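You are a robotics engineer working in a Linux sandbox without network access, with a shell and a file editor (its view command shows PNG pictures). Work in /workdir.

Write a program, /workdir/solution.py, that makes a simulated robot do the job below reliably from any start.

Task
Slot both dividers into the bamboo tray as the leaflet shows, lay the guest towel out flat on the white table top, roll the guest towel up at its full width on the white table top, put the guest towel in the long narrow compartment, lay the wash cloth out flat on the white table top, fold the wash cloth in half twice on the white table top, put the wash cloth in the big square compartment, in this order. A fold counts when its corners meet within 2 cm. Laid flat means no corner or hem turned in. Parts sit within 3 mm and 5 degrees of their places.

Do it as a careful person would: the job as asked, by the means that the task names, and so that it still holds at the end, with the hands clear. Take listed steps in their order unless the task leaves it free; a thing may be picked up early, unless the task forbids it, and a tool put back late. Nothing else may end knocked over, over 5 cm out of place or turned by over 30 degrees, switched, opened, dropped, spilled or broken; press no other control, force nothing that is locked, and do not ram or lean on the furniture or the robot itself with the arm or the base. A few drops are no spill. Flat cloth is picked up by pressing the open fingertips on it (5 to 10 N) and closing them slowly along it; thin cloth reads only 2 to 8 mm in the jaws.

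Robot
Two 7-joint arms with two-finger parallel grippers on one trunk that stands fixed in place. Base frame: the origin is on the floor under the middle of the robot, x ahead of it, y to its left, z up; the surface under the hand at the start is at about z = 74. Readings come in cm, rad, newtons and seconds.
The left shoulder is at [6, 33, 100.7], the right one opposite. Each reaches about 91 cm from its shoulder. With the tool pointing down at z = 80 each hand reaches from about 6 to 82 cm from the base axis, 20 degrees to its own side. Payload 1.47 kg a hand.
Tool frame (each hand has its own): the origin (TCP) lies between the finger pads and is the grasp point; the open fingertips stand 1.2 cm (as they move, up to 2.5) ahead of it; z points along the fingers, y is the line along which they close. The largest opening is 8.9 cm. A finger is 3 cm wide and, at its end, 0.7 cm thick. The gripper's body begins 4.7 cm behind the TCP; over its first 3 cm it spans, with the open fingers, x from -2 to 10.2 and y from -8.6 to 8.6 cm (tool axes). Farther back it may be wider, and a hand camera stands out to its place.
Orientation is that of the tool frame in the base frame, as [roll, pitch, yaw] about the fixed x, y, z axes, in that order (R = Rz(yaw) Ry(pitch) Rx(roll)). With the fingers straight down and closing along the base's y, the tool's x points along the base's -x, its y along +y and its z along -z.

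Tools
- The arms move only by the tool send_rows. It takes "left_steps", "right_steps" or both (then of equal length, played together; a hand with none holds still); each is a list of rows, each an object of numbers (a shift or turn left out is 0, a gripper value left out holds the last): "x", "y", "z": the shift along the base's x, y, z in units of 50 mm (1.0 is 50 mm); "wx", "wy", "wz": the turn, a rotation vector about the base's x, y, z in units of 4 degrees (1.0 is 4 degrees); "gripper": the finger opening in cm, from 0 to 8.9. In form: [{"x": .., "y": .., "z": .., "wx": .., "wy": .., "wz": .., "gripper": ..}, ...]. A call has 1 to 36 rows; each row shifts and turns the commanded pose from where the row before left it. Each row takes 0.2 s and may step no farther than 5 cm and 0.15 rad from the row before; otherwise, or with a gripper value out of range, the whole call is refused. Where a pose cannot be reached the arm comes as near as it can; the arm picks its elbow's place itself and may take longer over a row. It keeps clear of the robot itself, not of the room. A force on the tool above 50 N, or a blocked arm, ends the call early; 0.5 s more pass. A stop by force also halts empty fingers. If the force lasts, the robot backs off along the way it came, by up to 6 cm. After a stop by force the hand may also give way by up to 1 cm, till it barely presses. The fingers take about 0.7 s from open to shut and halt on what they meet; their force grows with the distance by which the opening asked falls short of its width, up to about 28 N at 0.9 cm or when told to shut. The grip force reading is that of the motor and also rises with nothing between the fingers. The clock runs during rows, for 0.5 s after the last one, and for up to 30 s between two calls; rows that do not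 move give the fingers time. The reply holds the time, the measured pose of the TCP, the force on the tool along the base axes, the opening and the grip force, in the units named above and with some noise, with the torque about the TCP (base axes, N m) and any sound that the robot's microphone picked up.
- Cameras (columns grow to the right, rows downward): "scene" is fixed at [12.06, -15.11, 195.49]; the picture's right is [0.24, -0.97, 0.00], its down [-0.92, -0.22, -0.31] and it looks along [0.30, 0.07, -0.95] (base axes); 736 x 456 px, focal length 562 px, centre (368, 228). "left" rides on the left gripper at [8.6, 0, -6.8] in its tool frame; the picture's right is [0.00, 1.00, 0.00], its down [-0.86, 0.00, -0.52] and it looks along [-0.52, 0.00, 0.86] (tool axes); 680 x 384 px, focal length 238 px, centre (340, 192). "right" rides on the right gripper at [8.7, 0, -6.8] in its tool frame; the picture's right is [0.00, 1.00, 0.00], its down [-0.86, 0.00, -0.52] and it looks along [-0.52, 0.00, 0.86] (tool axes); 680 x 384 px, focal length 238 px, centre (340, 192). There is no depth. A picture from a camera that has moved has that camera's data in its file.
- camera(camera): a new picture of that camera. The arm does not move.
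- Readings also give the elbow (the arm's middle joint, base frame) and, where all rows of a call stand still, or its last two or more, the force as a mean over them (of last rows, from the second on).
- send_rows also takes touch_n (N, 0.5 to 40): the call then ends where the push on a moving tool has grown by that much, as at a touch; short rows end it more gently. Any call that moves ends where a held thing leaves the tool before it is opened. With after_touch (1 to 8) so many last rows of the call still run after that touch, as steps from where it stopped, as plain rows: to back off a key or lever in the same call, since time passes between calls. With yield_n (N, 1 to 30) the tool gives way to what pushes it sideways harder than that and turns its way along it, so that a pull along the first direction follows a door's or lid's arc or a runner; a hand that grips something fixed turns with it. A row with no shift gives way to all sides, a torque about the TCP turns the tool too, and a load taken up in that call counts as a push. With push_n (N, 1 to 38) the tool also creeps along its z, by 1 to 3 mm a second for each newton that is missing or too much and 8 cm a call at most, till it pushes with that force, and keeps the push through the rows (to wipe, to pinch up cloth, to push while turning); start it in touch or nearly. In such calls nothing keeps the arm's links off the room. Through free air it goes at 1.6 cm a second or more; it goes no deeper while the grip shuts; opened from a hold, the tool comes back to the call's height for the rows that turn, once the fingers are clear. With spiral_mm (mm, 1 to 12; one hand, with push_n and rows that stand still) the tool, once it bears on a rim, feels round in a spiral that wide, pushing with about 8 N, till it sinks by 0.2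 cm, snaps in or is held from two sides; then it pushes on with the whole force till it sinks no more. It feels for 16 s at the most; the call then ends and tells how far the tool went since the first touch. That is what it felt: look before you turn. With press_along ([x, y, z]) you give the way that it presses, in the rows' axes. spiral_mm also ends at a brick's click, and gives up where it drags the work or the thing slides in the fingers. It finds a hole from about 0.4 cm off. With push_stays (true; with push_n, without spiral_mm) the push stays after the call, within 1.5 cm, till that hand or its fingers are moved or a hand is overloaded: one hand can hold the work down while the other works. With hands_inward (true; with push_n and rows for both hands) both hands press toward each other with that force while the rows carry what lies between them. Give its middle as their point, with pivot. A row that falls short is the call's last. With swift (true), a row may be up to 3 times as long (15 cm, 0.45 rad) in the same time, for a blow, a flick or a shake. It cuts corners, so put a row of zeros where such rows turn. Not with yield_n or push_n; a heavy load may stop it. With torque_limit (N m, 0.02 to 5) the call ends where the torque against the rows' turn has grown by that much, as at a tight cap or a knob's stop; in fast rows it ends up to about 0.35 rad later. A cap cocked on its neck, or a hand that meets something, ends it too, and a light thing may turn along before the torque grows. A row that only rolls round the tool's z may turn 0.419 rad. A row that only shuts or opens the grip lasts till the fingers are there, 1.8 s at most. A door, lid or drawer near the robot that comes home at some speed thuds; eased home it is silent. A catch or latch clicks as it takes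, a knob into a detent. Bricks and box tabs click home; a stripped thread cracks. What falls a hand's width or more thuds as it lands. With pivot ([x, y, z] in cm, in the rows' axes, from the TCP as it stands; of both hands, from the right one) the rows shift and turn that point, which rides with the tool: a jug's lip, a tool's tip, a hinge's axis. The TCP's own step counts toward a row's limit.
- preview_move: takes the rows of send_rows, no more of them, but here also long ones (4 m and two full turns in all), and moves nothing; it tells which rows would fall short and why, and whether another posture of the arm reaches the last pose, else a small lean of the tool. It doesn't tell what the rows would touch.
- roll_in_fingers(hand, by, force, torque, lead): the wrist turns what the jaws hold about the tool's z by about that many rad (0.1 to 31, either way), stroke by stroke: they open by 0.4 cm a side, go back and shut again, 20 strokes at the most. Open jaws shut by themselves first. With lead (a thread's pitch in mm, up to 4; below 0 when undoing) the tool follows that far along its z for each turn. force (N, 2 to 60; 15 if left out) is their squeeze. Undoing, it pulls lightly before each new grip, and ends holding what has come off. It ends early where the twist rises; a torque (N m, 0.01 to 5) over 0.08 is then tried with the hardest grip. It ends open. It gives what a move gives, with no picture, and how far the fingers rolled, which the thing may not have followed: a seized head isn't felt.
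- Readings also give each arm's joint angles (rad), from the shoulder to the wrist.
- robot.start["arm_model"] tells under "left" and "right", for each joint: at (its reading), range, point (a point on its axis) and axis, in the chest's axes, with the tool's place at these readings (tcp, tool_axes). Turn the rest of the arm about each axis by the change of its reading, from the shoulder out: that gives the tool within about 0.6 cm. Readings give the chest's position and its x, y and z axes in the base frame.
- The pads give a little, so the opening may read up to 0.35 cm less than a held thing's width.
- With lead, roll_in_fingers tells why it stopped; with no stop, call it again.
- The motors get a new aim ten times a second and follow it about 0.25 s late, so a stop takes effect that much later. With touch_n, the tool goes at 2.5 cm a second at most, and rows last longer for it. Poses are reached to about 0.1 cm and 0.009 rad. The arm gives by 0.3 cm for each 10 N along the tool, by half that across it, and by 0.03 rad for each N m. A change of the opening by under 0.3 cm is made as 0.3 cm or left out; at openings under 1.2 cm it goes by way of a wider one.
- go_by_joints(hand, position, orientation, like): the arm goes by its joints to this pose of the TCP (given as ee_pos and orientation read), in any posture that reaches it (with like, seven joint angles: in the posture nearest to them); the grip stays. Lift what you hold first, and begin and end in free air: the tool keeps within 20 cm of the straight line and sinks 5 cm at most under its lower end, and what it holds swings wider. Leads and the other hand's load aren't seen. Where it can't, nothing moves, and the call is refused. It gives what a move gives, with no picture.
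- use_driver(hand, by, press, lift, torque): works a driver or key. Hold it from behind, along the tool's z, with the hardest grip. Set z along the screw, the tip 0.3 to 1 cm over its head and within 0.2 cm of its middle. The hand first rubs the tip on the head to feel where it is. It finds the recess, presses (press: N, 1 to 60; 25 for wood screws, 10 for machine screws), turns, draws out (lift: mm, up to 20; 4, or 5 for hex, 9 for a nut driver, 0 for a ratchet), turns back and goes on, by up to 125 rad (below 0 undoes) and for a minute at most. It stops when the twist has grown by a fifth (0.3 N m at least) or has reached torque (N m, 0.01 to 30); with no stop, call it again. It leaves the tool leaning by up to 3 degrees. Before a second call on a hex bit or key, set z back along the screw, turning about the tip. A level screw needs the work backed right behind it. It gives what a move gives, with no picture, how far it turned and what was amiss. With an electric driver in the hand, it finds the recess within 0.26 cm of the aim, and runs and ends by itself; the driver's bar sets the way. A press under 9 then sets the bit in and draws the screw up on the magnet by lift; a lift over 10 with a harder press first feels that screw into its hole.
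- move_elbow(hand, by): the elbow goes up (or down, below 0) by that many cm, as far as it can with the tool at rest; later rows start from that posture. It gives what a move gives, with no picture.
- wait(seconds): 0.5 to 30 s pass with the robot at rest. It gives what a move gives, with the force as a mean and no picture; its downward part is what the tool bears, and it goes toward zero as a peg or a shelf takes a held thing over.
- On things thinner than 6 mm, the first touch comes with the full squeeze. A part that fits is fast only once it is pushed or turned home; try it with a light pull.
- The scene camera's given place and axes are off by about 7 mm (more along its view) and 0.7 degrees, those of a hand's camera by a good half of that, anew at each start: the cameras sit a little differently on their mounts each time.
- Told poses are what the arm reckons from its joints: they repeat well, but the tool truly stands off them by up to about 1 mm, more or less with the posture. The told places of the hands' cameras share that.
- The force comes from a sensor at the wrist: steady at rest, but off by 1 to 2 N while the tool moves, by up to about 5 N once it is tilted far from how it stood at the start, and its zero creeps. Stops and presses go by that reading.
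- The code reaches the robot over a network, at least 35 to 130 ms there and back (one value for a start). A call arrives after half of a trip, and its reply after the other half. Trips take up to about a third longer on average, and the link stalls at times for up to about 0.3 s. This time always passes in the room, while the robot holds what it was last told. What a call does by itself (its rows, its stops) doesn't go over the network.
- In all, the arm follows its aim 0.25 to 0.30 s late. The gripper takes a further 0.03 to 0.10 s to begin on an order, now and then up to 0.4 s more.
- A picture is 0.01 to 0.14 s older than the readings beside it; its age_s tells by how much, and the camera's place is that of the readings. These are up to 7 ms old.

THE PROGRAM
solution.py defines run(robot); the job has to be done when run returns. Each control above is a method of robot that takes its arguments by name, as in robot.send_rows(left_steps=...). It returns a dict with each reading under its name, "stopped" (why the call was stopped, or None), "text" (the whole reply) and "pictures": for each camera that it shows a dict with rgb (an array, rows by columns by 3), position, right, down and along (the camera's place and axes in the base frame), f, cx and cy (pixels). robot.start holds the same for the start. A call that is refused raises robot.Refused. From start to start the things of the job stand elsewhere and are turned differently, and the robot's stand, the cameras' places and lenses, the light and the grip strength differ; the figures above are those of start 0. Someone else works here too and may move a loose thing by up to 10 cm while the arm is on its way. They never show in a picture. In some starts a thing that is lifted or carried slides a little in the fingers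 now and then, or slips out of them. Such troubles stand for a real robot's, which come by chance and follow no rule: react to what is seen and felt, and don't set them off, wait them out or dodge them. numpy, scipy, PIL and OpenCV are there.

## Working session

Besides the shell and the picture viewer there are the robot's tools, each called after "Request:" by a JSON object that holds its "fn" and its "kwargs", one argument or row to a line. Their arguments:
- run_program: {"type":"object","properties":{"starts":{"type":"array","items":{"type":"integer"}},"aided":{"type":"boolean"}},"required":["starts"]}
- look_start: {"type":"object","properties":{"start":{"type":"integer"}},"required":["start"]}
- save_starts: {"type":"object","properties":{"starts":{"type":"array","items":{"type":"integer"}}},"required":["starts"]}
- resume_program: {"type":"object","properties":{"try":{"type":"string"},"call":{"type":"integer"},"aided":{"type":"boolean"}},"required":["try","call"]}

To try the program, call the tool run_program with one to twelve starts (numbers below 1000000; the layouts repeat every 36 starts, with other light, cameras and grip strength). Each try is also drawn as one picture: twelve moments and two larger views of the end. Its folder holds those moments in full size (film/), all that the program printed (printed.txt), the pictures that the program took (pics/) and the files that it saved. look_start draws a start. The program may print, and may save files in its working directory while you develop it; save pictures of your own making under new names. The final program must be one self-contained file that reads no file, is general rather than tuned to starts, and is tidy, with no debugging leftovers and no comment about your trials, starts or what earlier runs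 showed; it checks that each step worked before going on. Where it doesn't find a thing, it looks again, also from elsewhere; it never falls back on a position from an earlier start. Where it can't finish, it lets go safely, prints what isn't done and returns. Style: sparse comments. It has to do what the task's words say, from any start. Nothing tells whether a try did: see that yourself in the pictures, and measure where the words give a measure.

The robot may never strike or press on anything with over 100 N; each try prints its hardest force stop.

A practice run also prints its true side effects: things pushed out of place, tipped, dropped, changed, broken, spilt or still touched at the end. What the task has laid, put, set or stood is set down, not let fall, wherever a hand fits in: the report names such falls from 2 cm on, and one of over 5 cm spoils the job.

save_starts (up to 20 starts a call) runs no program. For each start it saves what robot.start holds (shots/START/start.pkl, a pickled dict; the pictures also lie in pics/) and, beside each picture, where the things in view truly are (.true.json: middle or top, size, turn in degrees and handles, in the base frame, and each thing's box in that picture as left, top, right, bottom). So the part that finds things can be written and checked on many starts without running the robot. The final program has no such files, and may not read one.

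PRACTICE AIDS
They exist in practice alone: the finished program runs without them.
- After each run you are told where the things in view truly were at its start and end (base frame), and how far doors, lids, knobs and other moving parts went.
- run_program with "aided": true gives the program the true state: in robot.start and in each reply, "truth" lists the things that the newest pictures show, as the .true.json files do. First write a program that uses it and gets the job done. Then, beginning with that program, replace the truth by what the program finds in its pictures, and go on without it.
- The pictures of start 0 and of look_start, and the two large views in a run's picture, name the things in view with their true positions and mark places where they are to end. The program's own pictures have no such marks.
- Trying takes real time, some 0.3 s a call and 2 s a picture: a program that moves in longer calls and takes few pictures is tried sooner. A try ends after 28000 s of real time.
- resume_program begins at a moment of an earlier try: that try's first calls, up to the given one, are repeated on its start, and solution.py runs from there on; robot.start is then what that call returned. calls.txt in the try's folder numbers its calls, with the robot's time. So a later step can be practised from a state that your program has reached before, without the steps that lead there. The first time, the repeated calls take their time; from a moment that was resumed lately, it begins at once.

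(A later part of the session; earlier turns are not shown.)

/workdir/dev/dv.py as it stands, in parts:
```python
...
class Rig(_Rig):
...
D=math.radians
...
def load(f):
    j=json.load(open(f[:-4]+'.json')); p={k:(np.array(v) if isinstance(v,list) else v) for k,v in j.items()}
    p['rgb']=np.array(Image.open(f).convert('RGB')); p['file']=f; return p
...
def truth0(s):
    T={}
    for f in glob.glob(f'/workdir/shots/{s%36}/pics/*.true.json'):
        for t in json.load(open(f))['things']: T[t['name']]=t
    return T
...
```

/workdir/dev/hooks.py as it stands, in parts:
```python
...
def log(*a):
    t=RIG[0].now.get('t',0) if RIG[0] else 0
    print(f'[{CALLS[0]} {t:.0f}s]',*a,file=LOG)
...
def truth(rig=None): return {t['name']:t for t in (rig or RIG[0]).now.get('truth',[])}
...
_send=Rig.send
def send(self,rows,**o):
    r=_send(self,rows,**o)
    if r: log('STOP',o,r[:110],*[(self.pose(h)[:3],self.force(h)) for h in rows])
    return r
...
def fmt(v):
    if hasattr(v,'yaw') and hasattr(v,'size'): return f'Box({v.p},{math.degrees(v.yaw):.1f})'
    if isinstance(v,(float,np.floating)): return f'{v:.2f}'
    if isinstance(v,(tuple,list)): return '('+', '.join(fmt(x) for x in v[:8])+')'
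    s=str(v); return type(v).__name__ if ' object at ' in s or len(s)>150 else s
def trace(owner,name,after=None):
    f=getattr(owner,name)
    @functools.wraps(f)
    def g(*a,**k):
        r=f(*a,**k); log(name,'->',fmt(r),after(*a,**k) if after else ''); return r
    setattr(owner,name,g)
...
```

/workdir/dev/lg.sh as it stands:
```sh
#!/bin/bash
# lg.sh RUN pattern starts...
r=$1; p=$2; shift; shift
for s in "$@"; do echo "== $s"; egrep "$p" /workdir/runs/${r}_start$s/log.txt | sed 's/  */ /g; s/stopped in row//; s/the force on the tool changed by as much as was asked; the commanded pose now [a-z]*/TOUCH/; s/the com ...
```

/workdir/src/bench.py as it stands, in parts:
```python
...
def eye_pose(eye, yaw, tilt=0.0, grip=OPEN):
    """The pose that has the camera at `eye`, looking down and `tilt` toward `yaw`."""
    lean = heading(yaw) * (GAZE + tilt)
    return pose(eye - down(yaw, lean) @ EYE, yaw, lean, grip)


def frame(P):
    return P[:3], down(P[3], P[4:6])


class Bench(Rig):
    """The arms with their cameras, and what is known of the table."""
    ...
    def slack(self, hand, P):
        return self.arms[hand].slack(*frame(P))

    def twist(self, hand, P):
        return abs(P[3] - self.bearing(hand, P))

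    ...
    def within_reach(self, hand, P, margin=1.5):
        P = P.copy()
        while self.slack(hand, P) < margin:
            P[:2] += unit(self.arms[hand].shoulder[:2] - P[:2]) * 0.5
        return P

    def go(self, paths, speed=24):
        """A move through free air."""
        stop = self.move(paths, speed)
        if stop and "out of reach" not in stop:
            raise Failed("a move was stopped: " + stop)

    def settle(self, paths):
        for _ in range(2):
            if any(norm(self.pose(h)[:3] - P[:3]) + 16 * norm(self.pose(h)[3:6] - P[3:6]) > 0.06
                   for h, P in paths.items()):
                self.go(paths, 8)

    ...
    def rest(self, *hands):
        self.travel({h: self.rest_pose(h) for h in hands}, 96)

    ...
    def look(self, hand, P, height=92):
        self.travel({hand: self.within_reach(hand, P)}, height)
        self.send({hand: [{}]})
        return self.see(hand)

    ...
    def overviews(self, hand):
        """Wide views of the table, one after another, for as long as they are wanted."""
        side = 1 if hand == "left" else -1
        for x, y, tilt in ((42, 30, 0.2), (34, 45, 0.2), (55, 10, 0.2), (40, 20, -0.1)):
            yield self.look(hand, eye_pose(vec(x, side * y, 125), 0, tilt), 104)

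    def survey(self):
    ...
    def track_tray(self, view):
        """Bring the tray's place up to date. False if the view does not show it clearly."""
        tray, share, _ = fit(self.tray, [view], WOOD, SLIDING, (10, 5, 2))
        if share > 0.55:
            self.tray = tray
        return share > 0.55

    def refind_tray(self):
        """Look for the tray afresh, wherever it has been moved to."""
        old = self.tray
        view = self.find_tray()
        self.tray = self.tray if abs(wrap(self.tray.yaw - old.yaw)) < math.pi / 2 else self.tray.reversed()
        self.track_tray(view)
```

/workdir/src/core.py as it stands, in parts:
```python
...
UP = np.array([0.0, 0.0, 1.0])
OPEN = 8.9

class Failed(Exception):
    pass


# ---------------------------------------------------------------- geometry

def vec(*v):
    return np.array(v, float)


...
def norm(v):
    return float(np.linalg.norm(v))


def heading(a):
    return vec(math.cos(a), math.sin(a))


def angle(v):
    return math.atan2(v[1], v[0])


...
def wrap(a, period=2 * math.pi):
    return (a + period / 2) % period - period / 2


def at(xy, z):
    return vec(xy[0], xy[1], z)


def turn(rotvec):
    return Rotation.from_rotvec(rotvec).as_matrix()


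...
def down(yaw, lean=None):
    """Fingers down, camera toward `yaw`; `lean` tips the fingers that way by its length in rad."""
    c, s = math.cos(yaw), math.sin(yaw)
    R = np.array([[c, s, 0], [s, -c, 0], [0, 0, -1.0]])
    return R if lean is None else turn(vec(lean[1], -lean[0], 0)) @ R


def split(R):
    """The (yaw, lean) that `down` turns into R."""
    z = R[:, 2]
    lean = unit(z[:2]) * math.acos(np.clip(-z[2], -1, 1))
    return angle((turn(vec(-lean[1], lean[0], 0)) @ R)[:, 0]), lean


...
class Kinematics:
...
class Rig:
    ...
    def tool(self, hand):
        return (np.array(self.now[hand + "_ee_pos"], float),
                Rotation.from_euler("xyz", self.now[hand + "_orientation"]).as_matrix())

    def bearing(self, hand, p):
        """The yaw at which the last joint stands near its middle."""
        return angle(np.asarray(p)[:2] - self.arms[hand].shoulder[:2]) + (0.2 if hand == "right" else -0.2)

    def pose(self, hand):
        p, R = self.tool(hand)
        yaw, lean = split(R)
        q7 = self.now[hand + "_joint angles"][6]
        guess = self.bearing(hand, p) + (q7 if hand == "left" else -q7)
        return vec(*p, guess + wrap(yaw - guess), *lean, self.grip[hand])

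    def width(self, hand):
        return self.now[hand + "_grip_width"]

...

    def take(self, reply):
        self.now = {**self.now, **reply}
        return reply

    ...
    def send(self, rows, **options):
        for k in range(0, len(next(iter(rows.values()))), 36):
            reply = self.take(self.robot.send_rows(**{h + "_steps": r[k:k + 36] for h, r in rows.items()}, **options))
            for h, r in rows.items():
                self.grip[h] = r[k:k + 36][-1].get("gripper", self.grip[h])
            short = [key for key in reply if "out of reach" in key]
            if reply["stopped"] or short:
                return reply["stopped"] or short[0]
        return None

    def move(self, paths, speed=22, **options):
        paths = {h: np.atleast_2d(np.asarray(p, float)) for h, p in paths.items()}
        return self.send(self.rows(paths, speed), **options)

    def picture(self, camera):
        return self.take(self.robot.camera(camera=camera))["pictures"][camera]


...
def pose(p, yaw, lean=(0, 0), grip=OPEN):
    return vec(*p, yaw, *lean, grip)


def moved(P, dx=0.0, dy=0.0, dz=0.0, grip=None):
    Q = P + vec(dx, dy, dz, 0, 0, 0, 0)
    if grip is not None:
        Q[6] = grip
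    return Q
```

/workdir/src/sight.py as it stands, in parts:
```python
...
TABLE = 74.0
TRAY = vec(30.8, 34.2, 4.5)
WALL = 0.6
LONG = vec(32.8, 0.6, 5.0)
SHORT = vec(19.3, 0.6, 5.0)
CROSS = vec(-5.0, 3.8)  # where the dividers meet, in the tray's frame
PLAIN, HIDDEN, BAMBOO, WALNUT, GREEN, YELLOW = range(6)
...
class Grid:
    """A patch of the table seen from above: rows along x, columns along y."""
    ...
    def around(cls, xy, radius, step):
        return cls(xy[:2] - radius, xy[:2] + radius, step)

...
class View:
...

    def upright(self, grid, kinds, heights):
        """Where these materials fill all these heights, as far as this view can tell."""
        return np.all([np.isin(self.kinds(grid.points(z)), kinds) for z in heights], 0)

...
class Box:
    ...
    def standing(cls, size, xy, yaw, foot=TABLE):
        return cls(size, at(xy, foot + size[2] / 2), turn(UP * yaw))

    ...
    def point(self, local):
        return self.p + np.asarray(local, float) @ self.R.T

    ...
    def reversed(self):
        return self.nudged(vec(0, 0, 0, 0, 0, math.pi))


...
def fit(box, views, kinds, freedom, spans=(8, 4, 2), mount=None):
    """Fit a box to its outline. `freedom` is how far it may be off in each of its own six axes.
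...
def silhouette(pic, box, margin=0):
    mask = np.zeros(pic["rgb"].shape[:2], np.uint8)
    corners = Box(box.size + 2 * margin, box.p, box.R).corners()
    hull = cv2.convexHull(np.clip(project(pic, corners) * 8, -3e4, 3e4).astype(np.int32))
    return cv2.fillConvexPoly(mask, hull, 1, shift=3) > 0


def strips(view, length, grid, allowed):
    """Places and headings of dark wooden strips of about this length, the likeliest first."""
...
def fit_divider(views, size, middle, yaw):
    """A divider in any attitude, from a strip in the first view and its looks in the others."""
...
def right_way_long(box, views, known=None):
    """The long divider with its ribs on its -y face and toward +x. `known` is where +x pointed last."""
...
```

View /workdir/start0/pics/000_scene.png

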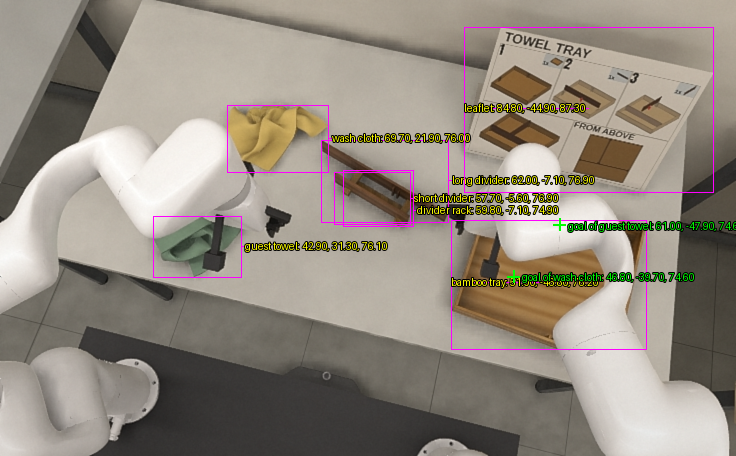

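```bash
cd /workdir; cat dev/dv.py; cat dev/t_div.py; cat runs/020_start0/solution.py; ls runs | tail -30; python3 -c "
import json;d=json.load(open('shots/0/pics/000_scene.true.json')) if __import__('os').path.exists('shots/0/pics/000_scene.true.json') else None;print(d)"; ls shots/0 shots/0/pics
```

```text
import sys; sys.path.insert(0,'/workdir/src')
from core import *
import pickle, time
from PIL import Image
np.set_printoptions(precision=2,suppress=True,linewidth=160)
def truth(rig):
    return {t['name']:t for t in rig.now.get('truth',[])}
def ortho(pic,x0,x1,y0,y1,z=74.2,s=10):
    xs=x1-(np.arange(int((x1-x0)*s))+.5)/s; ys=y1-(np.arange(int((y1-y0)*s))+.5)/s
    P=np.stack([*np.meshgrid(xs,ys,indexing='ij'),np.full((len(xs),len(ys)),z)],-1)
    uv=project(pic,P).astype(np.float32)
    return cv2.remap(pic['rgb'],uv[...,0],uv[...,1],cv2.INTER_CUBIC)
_n=[0]
def snap(rig,cam,tag='',names=('guest towel','wash cloth'),quiet=False):
    pic=rig.picture(cam); T=truth(rig)
    _n[0]+=1
    im=pic['rgb'].copy()
    for n in names:
        if n in T:
            for i,c in enumerate(T[n]['own_corners']):
                u=project(pic,vec(*c)); 
                if np.abs(u).max()<3000: cv2.circle(im,tuple(int(v) for v in u),2,(255,0,0),-1); cv2.putText(im,str(i),(int(u[0])+3,int(u[1])),0,.4,(255,0,0),1)
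    cv2.putText(im,f'{_n[0]} {tag}',(5,20),0,.7,(0,0,255),2)
    Image.fromarray(im).save(f's{_n[0]:02d}.png')
    pickle.dump(dict(pic=pic,now={k:v for k,v in rig.now.items() if k!='pictures'},tag=tag,cam=cam),open(f's{_n[0]:02d}.pkl','wb'))
    if not quiet and names[0] in T: print(_n[0],tag,{k:v for k,v in T[names[0]].items() if k not in('name','corners')})
    return pic
def st(rig,h,tag=''):
    print(tag,h,rig.pose(h),'w',rig.width(h),'F',rig.force(h),'t',rig.now['t'],(rig.now['stopped'] or '')[:45])
def pinch(rig,h,xy,yaw,w=4.0,lean=(0,0),push=7,z0=81):
    P=pose(at(xy,z0),yaw,lean,w)
    rig.move({h:[moved(P,dz=6),P]}); 
    rig.move({h:moved(P,dz=-10)},touch_n=4); st(rig,h,'touch')
    rig.send({h:[dict(gripper=float(g)) for g in [w,w,*np.linspace(w,0,8),0,0]]},push_n=push); st(rig,h,'shut')
def corners(rig,n='guest towel'):
    return np.array(truth(rig)[n]['own_corners'])
def sides(c): return np.round([norm(c[i]-c[(i+1)%4]) for i in range(4)],1)

_Rig=Rig
class Rig(_Rig):
    def __init__(self,robot):
        if 'arm_model' not in robot.start or 'left_ee_pos' not in robot.start:
            s=robot.wait(seconds=0.5); s['arm_model']=pickle.load(open('/workdir/shots/0/start.pkl','rb'))['arm_model']
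            robot.start=s
        super().__init__(robot)
        for h in HANDS:
            if self.now[h+'_grasp_force']>8: self.grip[h]=0.0
def pin(rig,spec,w=6.0,push=7,z0=80,hi=8,n=6):
    # spec: hand -> (xy,yaw,lean)
    P={h:pose(at(s[0],z0),s[1],s[2],w) for h,s in spec.items()}
    rig.move({h:[moved(p,dz=hi),p] for h,p in P.items()})
    for h,p in P.items():
        rig.move({h:moved(p,dz=76.0-z0)},touch_n=3)
    rig.send({h:[dict(gripper=float(g)) for g in [w,*np.linspace(w,0,n),0]] for h in P},push_n=push)
    for h in P: st(rig,h,'shut')
def cyaw(rig,h,xy,d,away=None):
    b=rig.bearing(h,xy); ys=[b+wrap(angle(d)+s*math.pi/2-b) for s in (1,-1)]
    if away is not None: return min(ys,key=lambda y:heading(y)@unit(away-xy)+(abs(y-b)>2.6)*9)
    return min(ys,key=lambda y:abs(y-b))
def both(rig): return rig.pose('left'),rig.pose('right')
def pairpose(mid,a,half,z,ya,yb,lean=(0,0),g=0):
    n=heading(a)
    return pose(at(mid+half*n,z),ya,lean,g),pose(at(mid-half*n,z),yb,lean,g)
def carry(rig,mid,a,half,z,ya,yb,lean=(0,0),speed=18,n=6,z1=None):
    L,R=both(rig); m0=(L[:2]+R[:2])/2; a0=angle(L[:2]-R[:2]); h0=norm(L[:2]-R[:2])/2
    ls,rs=[],[]
    for t in np.linspace(0,1,n+1)[1:]:
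        l,r=pairpose(m0+(mid-m0)*t,a0+wrap(a-a0)*t,h0+(half-h0)*t,L[2]+(z-L[2])*min(1,t*1.5),L[3]+(ya-L[3])*t,R[3]+(yb-R[3])*t)
        l[4:6]=L[4:6]+(vec(*lean)-L[4:6])*t; r[4:6]=R[4:6]+(vec(*lean)-R[4:6])*t
        ls.append(l); rs.append(r)
    rig.move({'left':ls,'right':rs},speed=speed)
def stretch(rig,upto=52):
    L,R=both(rig); n=unit(L[:3]-R[:3]); d=(upto-norm(L[:3]-R[:3]))/2
    rig.move({'left':moved(L,*(n*d)),'right':moved(R,*(-n*d))},speed=5,touch_n=3)
    L,R=both(rig); print('stretch',norm(L[:3]-R[:3]),rig.force('left'),rig.force('right'),rig.width('left'),rig.width('right'),rig.now['t'])
    return norm(L[:3]-R[:3])
def release(rig,w=5,up=8):
    L,R=both(rig)
    rig.move({h:[moved(P,grip=w/2),moved(P,grip=w),moved(P,grip=w),moved(P,dz=up,grip=w)] for h,P in zip(HANDS,(L,R))})
_send=_Rig.send
def _s(self,rows,**o):
    r=_send(self,rows,**o)
    if r and not ('touch_n' in o and 'as much as was asked' in r): print('STOP',self.now['t'],r[:230])
    return r
Rig.send=_s
D=math.radians
def two(rig,pts,ys=(30,14),speed=10,**o):
    # pts: (tip x, tip z, lean deg (fingers toward +x), grip); the point is the fingertip centre
    out={h:[] for h in HANDS}
    for x,z,l,g in pts:
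        ext=tipext(g)
        for h,y,yaw in zip(HANDS,ys,(90,-90)):
            out[h].append(pose((x-ext*math.sin(D(l)),y,z+ext*math.cos(D(l))),D(yaw),(D(l),0),g))
    return rig.move(out,speed=speed,**o)
def tipext(g): return float(np.interp(g,[0,2,3,4.5,6,7.5,8.9],[2.5,2.52,2.48,2.35,2.1,1.72,1.2]))
def side(rig,x,tag='',back=True):
    L=rig.pose('left')
    rig.move({'left':[moved(L,dz=5,grip=8.9),pose((x,47,86),D(90),(0,-.3))]})
    pic=snap(rig,'left',tag)
    im=np.array(Image.open(f's{_n[0]:02d}.png'))[::-1,::-1][134:384,140:540].copy(); cv2.putText(im,f'{_n[0]} {tag}',(5,20),0,.6,(0,0,255),2); Image.fromarray(im).save(f's{_n[0]:02d}.png')
    if back: rig.move({'left':[moved(L,dz=5)]})
def prof(rig,tag='',cam='left',yend=35.3,xr=(29,59),quiet=False):
    # rectified view on the vertical plane through the roll's end
    pic=rig.picture(cam); _n[0]+=1; s=24
    xs=xr[0]+(np.arange(int((xr[1]-xr[0])*s))+.5)/s; zs=82-(np.arange(9*s)+.5)/s
    X,Z=np.meshgrid(xs,zs); uv=project(pic,np.stack([X,np.full_like(X,yend),Z],-1)).astype(np.float32)
    im=cv2.remap(pic['rgb'],uv[...,0],uv[...,1],cv2.INTER_CUBIC)
    im=(255*(im/255.)**0.75).astype(np.uint8)
    for x in range(int(xr[0])+1,int(xr[1])):
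        u=int((x-xr[0])*s); cv2.line(im,(u,9*s-(12 if x%5==0 else 5)),(u,9*s),(255,0,0),1)
        if x%5==0: cv2.putText(im,str(x),(u+2,9*s-4),0,.45,(255,0,0),1)
    cv2.putText(im,f'{_n[0]} {tag}',(5,20),0,.6,(0,0,255),2); Image.fromarray(im).save(f's{_n[0]:02d}.png')
    pickle.dump(dict(pic=pic,now={k:v for k,v in rig.now.items() if k!='pictures'},tag=tag,cam=cam),open(f's{_n[0]:02d}.pkl','wb'))
    t=truth(rig).get('guest towel')
    if t and not quiet: print(_n[0],tag,t['top_z'],[(c[0],c[2]) for c in t['own_corners']],{k:v for k,v in t.items() if k not in('name','corners','centre','top_z','own_corners')},rig.width('left'))
def side(rig,x,tag='',**k):
    L=rig.pose('left')
    rig.move({'left':[moved(L,dz=3,grip=8.9),pose((x,38,84),D(90),(0,-.45)),pose((x,39,80.5),D(90),(0,-.45))]},speed=24)
    prof(rig,tag,**k)
    rig.move({'left':[pose((x,38,84),D(90),(0,-.45)),moved(L,dz=3)]},speed=24)
def palm(rig,pts,ys=(29.5,14.5),g=4,speed=6,lean=0,**o):
    out={h:[pose((x-tip_reach(g)*math.sin(D(lean)),y,z+tip_reach(g)*math.cos(D(lean))+1.5*abs(math.sin(D(lean)))),0,(D(lean),0),g) for x,z in pts] for h,y in zip(HANDS,ys)}
    return rig.move(out,speed=speed,**o)
def green(rgb):
    f=cv2.GaussianBlur(rgb,(0,0),1).astype(float)+4
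    return (np.log(f[...,1]/f[...,0])>0.06)
def side(rig,x,tag='',yend=35.3,**k):
    L=rig.pose('left')
    rig.move({'left':[moved(L,dz=3),pose((x,40,85),D(90),(0,-.3)),pose((x,40,80.5),D(90),(0,-.45))]},speed=24)
    pic=rig.picture('left') if 0 else None
    prof(rig,tag,yend=yend,xr=(round(x)-12,round(x)+12),**k)
    pic=rig.now['pictures']['left']; m=green(pic['rgb'])
    xs=np.arange(x-10,x+10,.05); nose=x+10
    for z in (74.5,74.9,75.3,75.7):
        uv=project(pic,np.stack([xs,0*xs+yend-.7,0*xs+z],-1)).round().astype(int)
        ok=(uv[:,0]>=0)&(uv[:,0]<680)&(uv[:,1]>=0)&(uv[:,1]<384); g=np.zeros(len(xs),bool); g[ok]=m[uv[ok,1],uv[ok,0]]
        if g.any(): nose=min(nose,xs[g.argmax()])
    rig.move({'left':[pose((x,40,85),D(90),(0,-.3)),moved(L,dz=3)]},speed=24)
    return nose
def jaw(xr,zr,l,g,real=None):
    # from the rear finger's inner tip edge to the middle between the tips
    w=g if real is None else real
    return (xr+w/2*math.cos(D(l)),zr+w/2*math.sin(D(l)),l,g)
import json,glob,os
def load(f):
    j=json.load(open(f[:-4]+'.json')); p={k:(np.array(v) if isinstance(v,list) else v) for k,v in j.items()}
    p['rgb']=np.array(Image.open(f).convert('RGB')); p['file']=f; return p
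def pics(run,cam='*'):
    return [load(f) for f in sorted(glob.glob(f'/workdir/runs/{run}/pics/*_{cam}.png'))]
def truth0(s):
    T={}
    for f in glob.glob(f'/workdir/shots/{s%36}/pics/*.true.json'):
        for t in json.load(open(f))['things']: T[t['name']]=t
    return T
def grid(ims,cols,w=None,f='/workdir/dev/a.png'):
    w=w or max(i.shape[1] for i in ims)
    ims=[cv2.resize(i,(w,int(i.shape[0]*w/i.shape[1])),interpolation=cv2.INTER_AREA if w<i.shape[1] else cv2.INTER_CUBIC) for i in ims]
    h=max(i.shape[0] for i in ims); out=[]
    for i in ims:
        o=np.zeros((h,w,3),np.uint8); o[:i.shape[0]]=i if i.ndim==3 else i[...,None]; out.append(o)
    while len(out)%cols: out.append(np.zeros((h,w,3),np.uint8))
    Image.fromarray(np.vstack([np.hstack(out[i:i+cols]) for i in range(0,len(out),cols)])).save(f)
import sys; sys.path.insert(0,'/workdir/dev')
from t_wood import *
for s in (1,4,9,11,13,17,22,26,28,33,38):
    T=truth0(s); t=T['bamboo tray']; tb=T['white table top']['top']
    P=pics(f'022_start{s}' if s<36 else '024_start38','right')[1:]
    w=white_of(P[0]); V=[View(p,w,np.zeros(6)) for p in P]
    tray,sh,m=fit(Box.standing(TRAY,t['centre'],D(t['yaw'])),V[:5],WOOD,SLIDING,(14,7,4,2,2),np.zeros(6))
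    V=[View(p,w,m) for p in P]; ov,top,obl=(V[0],V[5],V[6]) if s<36 else (V[-4],V[-3],V[-1])
    ok=lambda xy:(xy[...,0]<tb[0]+9)|(xy[...,1]>tb[1]-19)
    print(s,end=' ')
    for n,size in (('long divider',LONG),('short divider',SHORT)):
        t0=time.time(); c=strips(ov,size[0],Grid((20,-90),(105,45),.4),ok); t1=time.time()
        print(' |',len(c),c and (c[0][0]-vec(*T[n]['centre'][:2])).round(0),end=' ')
        c=c and strips(top,size[0],Grid.around(c[0][0],26,.25),ok)
        if not c: continue
        b=fit_divider([top,obl],size,*c[0])
        if b and size is LONG: b=right_way_long(b,[top,obl])
        print(err(b,T[n]),b and b.R[2].round(2),round(t1-t0,1),round(time.time()-t1,1),end='')
        if s==38 and b: print(fmt if 0 else (b.p,math.degrees(b.yaw)),end='')
    print()
import sys; sys.path.insert(0,'/workdir/dev')
from dv import *
def flip(rig,xn,b,h,l0=25,g=4.0,back=5,extra=1.0):
    zr=74.1+.7*math.sin(D(l0)); gs=0.4*(h/0.75)
    two(rig,[jaw(xn-1.5,80,l0,g),jaw(xn-1,zr,l0,g),jaw(xn-.1,zr,l0,g)],speed=15)
    pts=[]
    for gg in np.linspace(g,0,9)[1:]:
        w=max(gg,gs); pts.append(jaw(xn-.1+(g-w)*.3,max(zr,74.1+gs*.8-w*math.sin(D(l0))),l0,gg,w))
    two(rig,pts+[pts[-1]]*2,speed=15); prof(rig,'grip',xr=(28,52))
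    r=b-1.6+extra; px=xn+b-back
    two(rig,[(xn+1-back*.3,74.6+r*.7,10,0),(px,74.8+r,-15,0),(px+r*.7,75+r*.7,-35,0),(px+r+.5,75.3+gs*.4,-42,0)],speed=8); prof(rig,'over',xr=(28,52))
    x,z=px+r+.5,75.4+gs*.4
    two(rig,[(x,z,-42,gs+.6),(x,z,-42,gs+.6),(x+2.2,z+.6,-42,gs+.6)],speed=6)
    two(rig,[(x+3.5,z+2,-25,gs+.6),(x+3,82,0,3)],speed=12)
def run(robot):
    rig=Rig(robot); t0=time.time()
    x=38.45
    for b,h,g in ((6,2.9,5),(6.5,3.3,5.5),(7,3.6,6)):
        flip(rig,x,b,h,g=g,back=b+(x-35),extra=.3)
        x=side(rig,39,'flip'); print(x)
    rig.move({'left':pose((42,24,100),0,(.54,0)),'right':pose((40,-15,100),0)})
    snap(rig,'left')
    print(time.time()-t0)
017_start0
018_start0
019_start0
020_start0
021_start0
022_start1
022_start11
022_start13
022_start17
022_start22
022_start26
022_start28
022_start33
022_start4
022_start9
023_start0
023_start22
023_start3
024_start36
024_start37
024_start38
024_start40
024_start41
024_start42
024_start43
024_start44
024_start45
024_start51
024_start53
024_start62
{'time_s': 0.0, 'things': [{'name': 'bamboo tray', 'centre': [51.0, -46.8, 76.2], 'size': [30.8, 34.2, 4.5], 'yaw': 173.0, 'tilt': 0, 'foot_top_z': [74.0, 78.5], 'box': [451, 220, 646, 349]}, {'name': 'long divider', 'centre': [62.0, -7.1, 76.9], 'size': [32.8, 1.4, 5.0], 'yaw': -108.0, 'tilt': 0, 'foot_top_z': [74.4, 79.4], 'box': [321, 140, 448, 222]}, {'name': 'short divider', 'centre': [57.7, -5.6, 76.9], 'size': [19.3, 0.6, 5.0], 'yaw': -108.0, 'tilt': 0, 'foot_top_z': [74.4, 79.4], 'box': [334, 172, 410, 224]}, {'name': 'guest towel', 'centre': [42.9, 31.3, 76.1], 'corners': [[55.5, 27.5, 74.6], [41.1, 42.5, 74.8], [31.7, 27.8, 74.5], [54.7, 21.0, 74.8]], 'top_z': 79.8, 'own_corners': [[31.7, 27.8, 74.5], [45.3, 20.8, 76.9], [54.7, 21.0, 74.8], [34.2, 34.5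, 78.6]], 'lies_open': 0.29, 'box': [153, 216, 241, 277]}, {'name': 'white table top', 'top': [64.0, -5.0, 74.0], 'size': [138.0, 68.0], 'yaw': -90.0}, {'name': 'long narrow compartment', 'top': [61.0, -47.9, 74.6], 'size': [9.5, 33.0], 'yaw': 173.0}, {'name': 'wash cloth', 'centre': [69.7, 21.9, 76.0], 'corners': [[74.3, 9.0, 74.3], [72.8, 32.5, 74.3], [60.7, 26.7, 75.3], [59.4, 19.0, 74.8]], 'top_z': 79.4, 'own_corners': [[74.3, 9.0, 74.3], [72.3, 23.0, 74.3], [72.8, 32.5, 74.3], [59.4, 19.0, 74.8]], 'lies_open': 0.32, 'box': [227, 105, 328, 172]}, {'name': 'big square compartment', 'top': [46.8, -39.7, 74.6], 'size': [19.5, 20.0], 'yaw': 173.0}, {'name': 'divider rack', 'centre': [59.8, -7.1, 74.9], 'size': [15.1, 8.0, 1.8], 'yaw': -108.0, 'tilt': 0, 'foot_top_z': [74.0, 75.8], 'box': [343, 170, 413, 226]}, {'name': 'leaflet', 'centre': [84.8, -44.9, 87.3], 'size': [42.0, 19.3, 26.5], 'yaw': -91.0, 'tilt': 0, 'foot_top_z': [74.0, 100.5], 'box': [464, 27, 713, 192]}]}
shots/0:
pics
start.pkl

shots/0/pics:
000_left.json
000_left.png
000_left.true.json
000_right.json
000_right.png
000_right.true.json
000_scene.json
000_scene.png
000_scene.true.json
```

```bash
cd /workdir; W=220 dev/lg.sh 024 'take_hold|SOUND|left the tool|DROP' 38 45; W=220 dev/lg.sh 023 'take_hold|SOUND|left the tool|DROP' 0;  W=260 dev/lg.sh 024 'take_hold|remeasure' 41 53 51; cat runs/022_start1/solution.py; cat dev/t_wood.py | head -14
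```

```text
== 38
[34 55s] take_hold held [0. 0. 2.32] [0. 0.29 0.] w 0.59 est Box([60.95 -15.38 76.65],-100.8) true ([60.6, -14.9, 76.9], -101.0, 0)
[37 64s] SOUND heard thud
[37 64s] STOP {}  26 (right hand): the held thing left the tool;  (([46.45, -53.63, 91.97]), ([0.1, 0. , 0.3]))
[37 64s] FAILED a move was stopped:  26 (right hand): the held thing left the tool; 
[41 70s] DROP {'name': 'long divider', 'centre': [45.9, -49.5, 77.9], 'size': [32.8, 1.4, 5.0], 'yaw': 122.0, 'tilt': 94, 'foot_top_z': [74.6, 81.1]}
== 45
[34 57s] take_hold held [0.04 0. 2.28] [0. 0.12 0.] w 0.6 est Box([74.06 -20.24 76.95],-102.4) true ([73.7, -20.2, 76.9], -102.0, 0)
[35 59s] STOP {}  3 (right hand): the held thing left the tool;  (([74.05, -20.22, 82.28]), ([-0.2, 0.1, -0.3]))
[35 59s] FAILED a move was stopped:  3 (right hand): the held thing left the tool; 
[39 66s] DROP {'name': 'long divider', 'centre': [73.7, -20.2, 76.9], 'size': [32.8, 1.4, 5.0], 'yaw': -103.0, 'tilt': 0, 'foot_top_z': [74.4, 79.4]}
== 0
[34 55s] take_hold held [0.01 0. 2.3] [0. 0.06 0.] w 0.6 est Box([62.4 -7.34 76.94],-108.3) true ([62.1, -7.1, 76.9], -108.0, 0)
[37 61s] SOUND heard thud
[37 61s] STOP {}  16 (right hand): the held thing left the tool;  (([55.97, -47.17, 92.05]), ([0. , 0.1, 0.1]))
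[37 61s] FAILED a move was stopped:  16 (right hand): the held thing left the tool; 
== 41
[34 53s] take_hold held [0.06 0. 2.28] [0. 0.29 0.] w 0.59 est Box([61.03 -8.61 76.65],-98.5) true ([60.7, -8.3, 76.9], -98.0, 0)
[40 62s] remeasure -> 0.50 held [0.06 -0.02 2.28] [-0. 0.29 -0.04] w 0.59 est Box([44.02 -48.31 89.73],177.1) true ([44.3, -48.0, 90.0], 177.0, 4)
[65 94s] take_hold held [-0.11 0. 2.21] [0. -0.11 0.] w 0.59 est Box([56.16 -7.61 76.91],81.3) true ([56.1, -7.6, 76.9], -99.0, 0)
[71 102s] remeasure -> 0.50 held [-0.11 -0.12 2.21] [-0. -0.11 0.02] w 0.59 est Box([40.84 -37.95 89.82],87.6) true ([41.0, -38.0, 89.8], -92.0, 9)
[82 115s] remeasure -> 0.52 held [-0.11 -0.14 2.21] [0. -0.11 -0.02] w 0.59 est Box([40.99 -38.2 89.78],87.8) true ([41.1, -38.2, 89.4], -92.0, 9)
[93 128s] remeasure -> 0.53 held [-0.11 -0.13 2.21] [0. -0.11 -0.01] w 0.59 est Box([41.14 -38.09 89.78],87.3) true ([41.3, -38.1, 89.4], -93.0, 9)
[104 141s] remeasure -> 0.51 held [-0.11 -0.16 2.21] [-0. -0.11 0.01] w 0.59 est Box([41.23 -38.17 89.81],87.2) true ([41.4, -38.2, 89.4], -93.0, 9)
== 53
[34 57s] take_hold held [0.05 0. 2.09] [0. 0.24 0.] w 0.6 est Box([79.52 -5.08 76.74],83.1) true ([80.0, -5.1, 76.6], 83.0, 19)
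[40 66s] remeasure -> 0.42 held [0.05 -0.12 2.09] [-0. 0.24 -0.15] w 0.6 est Box([40.51 -37.51 89.91],84.1) true ([41.0, -37.5, 88.6], 84.0, 5)
[51 80s] remeasure -> 0.42 held [0.05 -0.1 2.09] [-0. 0.24 -0.15] w 0.6 est Box([40.69 -37.43 89.93],83.7) true ([41.2, -37.5, 88.7], 84.0, 5)
[62 94s] remeasure -> 0.38 held [0.05 -0.11 2.09] [-0. 0.24 -0.15] w 0.6 est Box([40.64 -37.19 89.86],84.0) true ([41.1, -37.2, 88.7], 84.0, 4)
[73 107s] remeasure -> 0.40 held [0.05 -0.14 2.09] [-0. 0.24 -0.13] w 0.6 est Box([40.7 -36.87 89.88],83.9) true ([41.2, -36.9, 88.7], 84.0, 4)
== 51
[34 53s] take_hold held [-0.12 0. 2.35] [0. 0.12 0.] w 0.6 est Box([75.96 -0.28 76.96],-80.6) true ([75.6, -0.2, 77.0], -81.0, 11)
[40 65s] remeasure -> 0.82 held [-0.12 0.02 2.35] [0. 0.12 0.15] w 0.6 est Box([44.96 -33.96 89.72],80.7) true ([45.3, -34.3, 89.7], 81.0, 5)
[51 77s] remeasure -> 0.61 held [-0.12 0.04 2.35] [0. 0.12 0.02] w 0.6 est Box([44.98 -33.93 89.66],81.1) true ([45.4, -34.3, 89.8], 81.0, 11)
[62 89s] remeasure -> 0.68 held [-0.12 0.05 2.35] [0. 0.12 0.] w 0.6 est Box([44.9 -34.61 89.58],81.5) true ([45.3, -35.0, 89.7], 81.0, 11)
[73 102s] remeasure -> 0.69 held [-0.12 0.04 2.35] [0. 0.12 0.02] w 0.6 est Box([44.89 -35.13 89.6],81.8) true ([45.3, -35.4, 89.8], 82.0, 10)
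import sys; sys.path.insert(0,'/workdir/dev')
from dv import *
def cam_pose(eye,yaw,tilt=0.0):
    lean=heading(yaw)*(0.54+tilt); R=down(yaw,lean)
    return pose(eye-R@vec(8.65,0,-6.8),yaw,lean)
def pull(rig,h,P):
    P=P.copy()
    while rig.arms[h].slack(P[:3],down(P[3],P[4:6]))<1.5: P[:2]+=unit(rig.arms[h].shoulder[:2]-P[:2])*.5
    return P
def run(robot):
    rig=Rig(robot); T=truth(rig)
    L,R=both(rig)
    rig.move({'left':[pose((38,28,110),L[3]),cam_pose(vec(42,28,125),0,.2)],'right':[pose((38,-32,110),R[3]),cam_pose(vec(42,-32,125),0,.2)]})
    rig.picture('left'); T.update(truth(rig)); rig.picture('right'); T.update(truth(rig))
    t=T['bamboo tray']; c=vec(*t['centre']); b=rig.bearing('right',c)
    for dy,z in ((-2.1,106),(0,100),(2.1,106),(1.0,92)):
        rig.move({'right':pull(rig,'right',pose(at(c[:2]+heading(b+dy)*5.5,z),b+dy))}); rig.picture('right')
    t=T['long divider']; c=vec(*t['centre']); a=wrap(D(t['yaw'])+math.pi/2,math.pi)
    rig.move({'right':[moved(rig.pose('right'),dz=12),pull(rig,'right',cam_pose(at(c[:2]-heading(a)*2,106),a))]}); rig.picture('right')
    rig.move({'right':pull(rig,'right',cam_pose(at(c[:2]-heading(a)*14,98),a,.45))}); rig.picture('right')
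import sys; sys.path.insert(0,'/workdir/dev')
from dv import *
from sight import *
PAL=np.array([[200,200,200],[0,0,0],[255,150,0],[140,0,0],[0,180,0],[255,255,0]],np.uint8)
def err(b,t):
    if b is None: return None
    d=b.p-vec(*t['centre']); e=math.degrees(wrap(b.yaw-D(t['yaw']))); a=D(t['yaw'])
    if t['name'][0]=='l': d[:2]-=perp(heading(a))*.4
    return str(np.r_[d[:2]@heading(a),d[:2]@perp(heading(a)),d[2],wrap(e,180)].round(2)).replace('  ',' ')+('R' if abs(e)>90 else '')
if __name__=='__main__':
  ims=[]
  for s in (1,4,9,11,13,17,22,26,28,33):
    T=truth0(s); P=pics(f'022_start{s}','right')[1:]; L=pics(f'022_start{s}','left')[1]
    t0=time.time()
```

```bash
cd /workdir; python3 - <<'E'
import re
s=open('src/core.py').read()
s=s.replace('''class Failed(Exception):
    pass
''','''class Failed(Exception):
    pass


class Slipped(Exception):
    pass
''')
s=s.replace('''            short = [key for key in reply if "out of reach" in key]
''','''            if "left the tool" in (reply["stopped"] or ""):
                raise Slipped(reply["stopped"])
            short = [key for key in reply if "out of reach" in key]
''')
s=s.replace('''    def take(self, reply):''','''    def torque(self, hand):
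        return np.array(self.now[hand + "_wrist_torque"], float)

    def take(self, reply):''')
open('src/core.py','w').write(s)
s=open('src/sight.py').read()
s=s.replace('''    def upright(self, grid''','''    def hide(self, box, margin):
        self.kind[silhouette(self.pic, box, margin)] = HIDDEN

    def upright(self, grid''')
open('src/sight.py','w').write(s)
s=open('dev/hooks.py').read()
s=s.replace('''    r=_send(self,rows,**o)
''','''    try: r=_send(self,rows,**o)
    except Slipped as e: log('SLIPPED',str(e)[:50],*[(self.pose(h)[:3],self.width(h)) for h in rows]); raise
''')
open('dev/hooks.py','w').write(s)
E
cat > src/wood.py <<'E'
from bench import *

# ---------------------------------------------------------------- dividers

FLOOR = TABLE + WALL
RIM = TABLE + TRAY[2]
BITE = 2.3  # from the TCP to the middle of a divider held by its faces


def seat(tray, size):
    """Where a divider belongs. The short one's x points at the tray's wall."""
    if size is LONG:
        return Box.standing(size, tray.point(vec(CROSS[0], 0, 0)), tray.yaw + math.pi / 2, FLOOR)
    middle = (CROSS[0] + LONG[1] / 2 + TRAY[0] / 2 - WALL) / 2
    return Box.standing(size, tray.point(vec(middle, CROSS[1], 0)), tray.yaw, FLOOR)


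def axes(x, z):
    return np.array([x, np.cross(z, x), z]).T


def backed(P, by, grip=None):
    return moved(P, *(frame(P)[1][:, 2] * -by), grip=grip)


class Slotter:
    """Takes a divider with the right hand and slots it into the tray."""

    def __init__(self, bench, size, name):
        self.b, self.size, self.name = bench, size, name
        self.held = None  # the divider in the tool's frame
        self.pointing = None  # where its +x pointed when it was last held

    # -- finding and taking

    def allowed(self, xy):
        return (xy[..., 0] < self.b.near + 44) | (xy[..., 1] > self.b.left - 89)

    def only_mine(self, view):
        if self.size is SHORT:
            view.hide(seat(self.b.tray, LONG), 0.9)
        return view

    def locate(self):
        b = self.b
        for view in b.overviews("right"):
            if not b.track_tray(view):
                b.refind_tray()
            for middle, yaw in strips(self.only_mine(view), self.size[0], Grid((20, -90), (105, 45), 0.4), self.allowed):
                across = b.yaw("right", middle, yaw + math.pi / 2, math.pi)
                top = self.only_mine(b.look("right", eye_pose(at(middle - heading(across) * 3, 106), across + 0.15)))
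                for middle, yaw in strips(top, self.size[0], Grid.around(middle, 26, 0.25), self.allowed)[:1]:
                    side = b.look("right", eye_pose(at(middle - heading(across) * 14, 99), across, 0.45))
                    views = [top, self.only_mine(side)]
                    box = fit_divider(views, self.size, middle, yaw)
                    if box:
                        return right_way_long(box, views, self.pointing) if self.size is LONG else box
        raise Failed(f"the {self.name} was not found")

    def hand_pose(self, hand, p, R, grip):
        yaw, lean = split(R)
        return pose(p, self.b.yaw(hand, p, yaw), lean, grip)

    def grasp_pose(self, box):
        """Over the divider's middle, leaning only as far as the reach demands."""
        b = self.b
        goal = seat(b.tray, self.size)
        turns = [wrap(goal.yaw - box.yaw)] + [wrap(goal.yaw - box.yaw + math.pi)] * (self.size is SHORT)
        options = []
        for sign in (1, -1):
            yaw = b.yaw("right", box.p, angle(sign * box.R[:, 0]))
            for by in turns:
                end = b.yaw("right", goal.p, yaw + by)
                options.append((max(abs(yaw - b.bearing("right", box.p)), abs(end - b.bearing("right", goal.p))), sign))
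        x, up = min(options)[1] * box.R[:, 0], box.R[:, 2] * np.sign(box.R[2, 2])
        away = box.R[:, 1] * np.sign(box.R[:, 1] @ (box.p - b.arms["right"].shoulder))
        for lean in np.arange(0, 0.85, 0.02):
            z = away * math.sin(lean) - up * math.cos(lean)
            P = self.hand_pose("right", box.p + up - z * (BITE - 1), axes(x, z), 3.2 + 1.5 * lean)
            if b.slack("right", P) > 0.5:
                return P
        raise Failed(f"the {self.name} is out of reach")

    def still_there(self, box, P):
        """Look from just over the grasp. The divider as seen from there, or None if it has been moved."""
        view = self.only_mine(self.b.look("right", backed(P, 10, OPEN)))
        seen, share, _ = fit(box, [view], (WALNUT,), vec(0.02, 1, 0.02, 0, 0, 0.03), (8, 4, 2))
        return seen if share > 0.4 and norm(seen.p - box.p) < 0.8 else None

    def pick_standing(self, box):
        b = self.b
        box = self.still_there(box, self.grasp_pose(box))
        if not box:
            return False
        P = self.grasp_pose(box)
        b.go({"right": backed(P, 5)})
        b.settle({"right": backed(P, 5)})
        if not b.move({"right": P}, 5, touch_n=5):
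            b.send({"right": [{"gripper": g} for g in (2.0, 1.2, 0.0, 0.0)]})
            if 0.2 < b.width("right") < 0.9:
                self.take_hold(box)
                P = b.pose("right")
                b.go({"right": backed(P, 3)}, 5)
                b.go({"right": b.within_reach("right", backed(P, 10), 0.3)}, 15)
                return True
        b.go({"right": [moved(b.pose("right"), grip=P[6]), backed(P, 10)]}, 10)
        return False

    def take_hold(self, box):
        """The jaws turn the divider into their own plane."""
        p, R = self.b.tool("right")
        sign = np.sign(box.R[:, 0] @ R[:, 0])
        self.held = Box(self.size, vec((box.p - p) @ R[:, 0], 0, BITE), np.diag([sign, -sign, -1]))

    # -- carrying and slotting

    def in_hand(self):
        p, R = self.b.tool("right")
        return Box(self.size, p + R @ self.held.p, R @ self.held.R)

    def hand_for(self, box):
        R = box.R @ self.held.R.T
        return self.hand_pose("right", box.p - R @ self.held.p, R, 0)

    def over_seat(self, height):
        P = self.hand_for(seat(self.b.tray, self.size))
        return moved(P, dz=height - P[2])

    def carry(self):
        b = self.b
        if self.size is SHORT:
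            twists = []
            for self.held in (self.held.reversed(), self.held):
                twists.append((b.twist("right", self.over_seat(90)), self.held))
            self.held = min(twists, key=lambda t: t[0])[1]
        here = b.pose("right")
        clear = pose(vec(min(here[0], b.near + 22), here[1], 89), here[3], grip=0)
        b.go({"right": [clear, self.over_seat(89)]}, 18)

    def check_hold(self):
        if self.b.width("right") < 0.2:
            raise Slipped(self.name)

    def aim(self):
        """See where the tray is now and how the divider sits in the jaws."""
        b = self.b
        for _ in range(3):
            view = b.look("right", self.over_seat(91), 88)
            self.check_hold()
            if b.track_tray(view):
                box = fit(self.in_hand(), [view], (WALNUT,), vec(0, 0.2, 0, 0, 0, 0.01), (12, 6, 3, 2))[0]
                p, R = b.tool("right")
                self.held = Box(self.size, (box.p - p) @ R, R.T @ box.R)
                return
            b.refind_tray()
        raise Failed("the tray was lost from sight")

    def square_up(self):
        """Press the divider's lower edge on the tray's rim: that levels it and tells how deep it is held."""
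        b = self.b
        goal = seat(b.tray, self.size)
        x, y, _ = TRAY / 2 - WALL / 2
        walls = [vec(-x, 0, 0), vec(x, 0, 0)] if self.size is LONG else [vec(5.9, y, 0), vec(5.9, -y, 0)]
        poses = [self.hand_for(Box.standing(self.size, b.tray.point(w), goal.yaw, RIM)) for w in walls]
        P = max(poses, key=lambda Q: min(b.slack("right", Q), 4))
        b.go({"right": [moved(P, dz=6), moved(P, dz=3.5)]}, 18)
        b.settle({"right": moved(P, dz=3.5)})
        if b.move({"right": moved(P, dz=-1.2)}, 1.8, touch_n=11):
            self.held.p[2] += b.pose("right")[2] - P[2]
        b.go({"right": moved(b.pose("right"), dz=4.5)}, 12)

    def slot(self, inset):
        """Dip one end into its slot, feel it up to the slot's back, level the divider and push it home."""
        b = self.b
        goal = seat(b.tray, self.size)
        end = -1 if self.size is SHORT else np.sign(self.held.R[0, 0])
        top, dip = (FLOOR + LONG[2] if self.size is SHORT else RIM), 0.9
        corner = vec(end * self.size[0] / 2, 0, -self.size[2] / 2)

        def stage(z, tilt):
            R = goal.R @ turn(vec(0, end * tilt, 0))
            spot = at(goal.point(corner - vec(end * inset, 0, 0)), z)
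            return self.hand_for(Box(self.size, spot - R @ corner, R))

        b.go({"right": [moved(stage(top + 1, 0.055), dz=2.5), stage(top + 1, 0.055)]}, 15)
        b.settle({"right": stage(top + 1, 0.055)})
        force, torque = b.feel("right")
        if b.move({"right": stage(top - dip, 0.055)}, 2, touch_n=4) or norm(b.feel("right")[1] - torque) > 0.12:
            return False
        while inset > -0.6:
            inset -= 0.1
            b.move({"right": stage(top - dip, 0.055)}, 2)
            if (force - b.force("right")) @ goal.R[:, 0] * end > 0.6:
                inset += 0.12
                break
        if b.move({"right": [stage(top - dip, 0.055), stage(RIM - dip, 0)]}, 1.5, touch_n=4) \
                or norm(b.feel("right")[1] - torque) > 0.15:
            return False
        b.move({"right": stage(FLOOR - 1, 0)}, 3, touch_n=12)
        return b.pose("right")[2] < stage(FLOOR, 0)[2] + 0.35

    def insert(self):
        b = self.b
        for inset in (0.4, 0.65, 0.2, 0.5, 0.8):
            self.aim()
            self.square_up()
            done = self.slot(inset)
            self.check_hold()
            P = b.pose("right")
            if done:
                b.go({"right": [moved(P, grip=1.5), moved(P, grip=3), moved(P, grip=3), moved(P, dz=6, grip=3)]}, 12)
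                return
            b.go({"right": moved(P, dz=6)}, 6)
        raise Failed(f"the {self.name} does not go into its slots")

    def seated(self):
        b = self.b
        goal = seat(b.tray, self.size)
        across = b.yaw("right", goal.p, goal.yaw + math.pi / 2, math.pi)
        view = b.look("right", eye_pose(at(goal.p[:2] - heading(across) * 12, 106), across, 0.2))
        if not b.track_tray(view):
            b.refind_tray()
            return self.seated()
        goal = seat(b.tray, self.size)
        line = np.linspace(-1, 1, 40)[:, None] * vec(self.size[0] / 2 - 1.5, 0, 0)
        kinds = [view.kinds(goal.point(line + UP * z)) for z in (1.9, 4.0)]
        inside, above = [(k[k != HIDDEN] == WALNUT).mean() for k in kinds]
        return inside > 0.8 and above < 0.2

    def run(self):
        b = self.b
        for _ in range(6):
            try:
                box = self.locate()
                if abs(box.R[2, 2]) < 0.6:
                    raise Failed("flat")
                if self.pick_standing(box):
                    self.carry()
                    self.insert()
                    if self.seated():
                        return
            except Slipped:
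                self.pointing = self.in_hand().R[:, 0]
                b.go({"right": moved(b.pose("right"), dz=6, grip=4)})
        raise Failed(f"the {self.name} is not in its slots")
E
python3 - <<'E'
s=open('/workdir/src/core.py').read()
s=s.replace('''    def torque(self, hand):
        return np.array(self.now[hand + "_wrist_torque"], float)

''','')
s=s.replace('''    def picture(self, camera):''','''    def feel(self, hand):
        """Force and torque on the tool at rest."""
        self.send({hand: [{}, {}]})
        return self.force(hand), np.array(self.now[hand + "_wrist_torque"], float)

    def picture(self, camera):''')
open('/workdir/src/core.py','w').write(s)
E
cat > solution.py <<'E'
import sys; sys.path[:0]=['/workdir/dev']
from hooks import *
from wood import *
import wood,bench
def tr(n):
    t=truth().get(n); return (t['centre'],t['yaw'],t['tilt']) if t else None
def inhand(s,*a):
    b=s.in_hand(); return f"held {s.held.p} w {s.b.width('right')} est {fmt(b)} true {tr(s.name)}"
for n in ('locate',): trace(Slotter,n,lambda s:tr(s.name))
trace(Slotter,'take_hold',inhand); trace(Slotter,'aim',inhand); trace(Slotter,'square_up',lambda s:s.held.p); trace(Slotter,'slot',lambda s,i:i); trace(Slotter,'seated',lambda s:(tr(s.name),fmt(seat(s.b.tray,s.size))))
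trace(Rig,'feel')
_m=Rig.move
def mv(self,p,speed=22,**o):
    r=_m(self,p,speed,**o)
    if speed==2 and not o: log('step',self.pose('right')[:3],self.force('right'))
    return r
Rig.move=mv
trace(Bench,'calibrate',lambda b:(fmt(b.tray),tr('bamboo tray')))
def run(robot):
    b=Bench(robot)
    try:
        b.survey()
        for size,name in ((LONG,'long divider'),(SHORT,'short divider')): Slotter(b,size,name).run()
        print('OK')
    except Failed as e: print('FAILED',e); log('FAILED',e)
E
cat > /tmp/t.py <<'E'
import sys; sys.path.insert(0,'/workdir/dev')
from dv import *
from wood import *
m=pickle.load(open('/workdir/shots/0/start.pkl','rb'))['arm_model']
K=Kinematics(m['right'],vec(0,0,100.69))
o=[]
for s in range(36):
    T=truth0(s)
    if 'bamboo tray' not in T: continue
    t=T['bamboo tray']; tray=Box.standing(TRAY,t['centre'],D(t['yaw']))
    o.append((s,[round(K.slack(at(p,80),down(0))) for p in (seat(tray,LONG).p,seat(tray,SHORT).p,tray.point(vec(-10,0,0)),tray.point(vec(5,-6.5,0)))],t['centre'][:2],t['yaw']))
print(o)
E
python3 /tmp/t.py
```

```text
[(0, [20, 29, 15, 31], [51.0, -46.8], 173.0), (1, [23, 14, 27, 11], [58.3, -48.7], -2.0), (2, [24, 16, 29, 12], [51.9, -58.6], -5.0), (3, [18, 27, 13, 29], [53.1, -46.8], 176.0), (4, [20, 11, 23, 18], [54.8, -59.0], -75.0), (5, [31, 37, 29, 27], [44.3, -43.4], 87.0), (6, [17, 25, 12, 28], [54.4, -48.4], -177.0), (7, [23, 16, 27, 11], [53.9, -57.3], 7.0), (8, [34, 25, 38, 22], [48.1, -42.7], 4.0), (9, [16, 9, 18, 18], [58.7, -56.5], -92.0), (10, [23, 17, 24, 26], [53.6, -49.6], -93.0), (11, [12, 19, 9, 9], [61.2, -52.5], 94.0), (12, [31, 23, 35, 19], [50.0, -46.8], 5.0), (13, [21, 29, 16, 32], [44.6, -59.5], 160.0), (14, [25, 32, 20, 37], [46.4, -46.8], -172.0), (15, [33, 23, 38, 24], [49.8, -34.6], -9.0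), (16, [34, 27, 38, 23], [42.2, -54.4], 0.0), (17, [37, 27, 42, 27], [45.7, -37.9], -6.0), (18, [21, 11, 26, 10], [61.1, -45.3], -6.0), (19, [32, 24, 37, 20], [45.9, -53.0], -4.0), (20, [31, 24, 32, 33], [46.5, -47.4], -90.0), (21, [27, 34, 24, 24], [46.9, -47.9], 91.0), (22, [28, 20, 32, 16], [51.4, -50.9], 3.0), (23, [25, 17, 26, 25], [52.6, -50.1], -82.0), (24, [29, 24, 29, 34], [46.3, -50.0], -103.0), (25, [27, 20, 31, 15], [52.4, -50.3], 7.0), (26, [24, 14, 29, 13], [58.8, -41.8], -6.0), (27, [27, 22, 27, 31], [51.4, -38.9], -87.0), (28, [13, 5, 15, 13], [59.2, -64.4], -89.0), (29, [25, 17, 30, 14], [52.9, -54.7], -10.0), (30, [34, 24, 39, 23], [48.7, -39.0], -3.0), (31, [22, 14, 27, 11], [57.5, -51.4], 0.0), (32, [21, 29, 16, 32], [51.5, -42.6], -173.0), (33, [29, 39, 24, 35], [42.6, -19.8], -177.0), (34, [18, 25, 13, 29], [51.0, -55.0], -178.0), (35, [30, 21, 35, 19], [52.0, -42.6], -4.0)]
```

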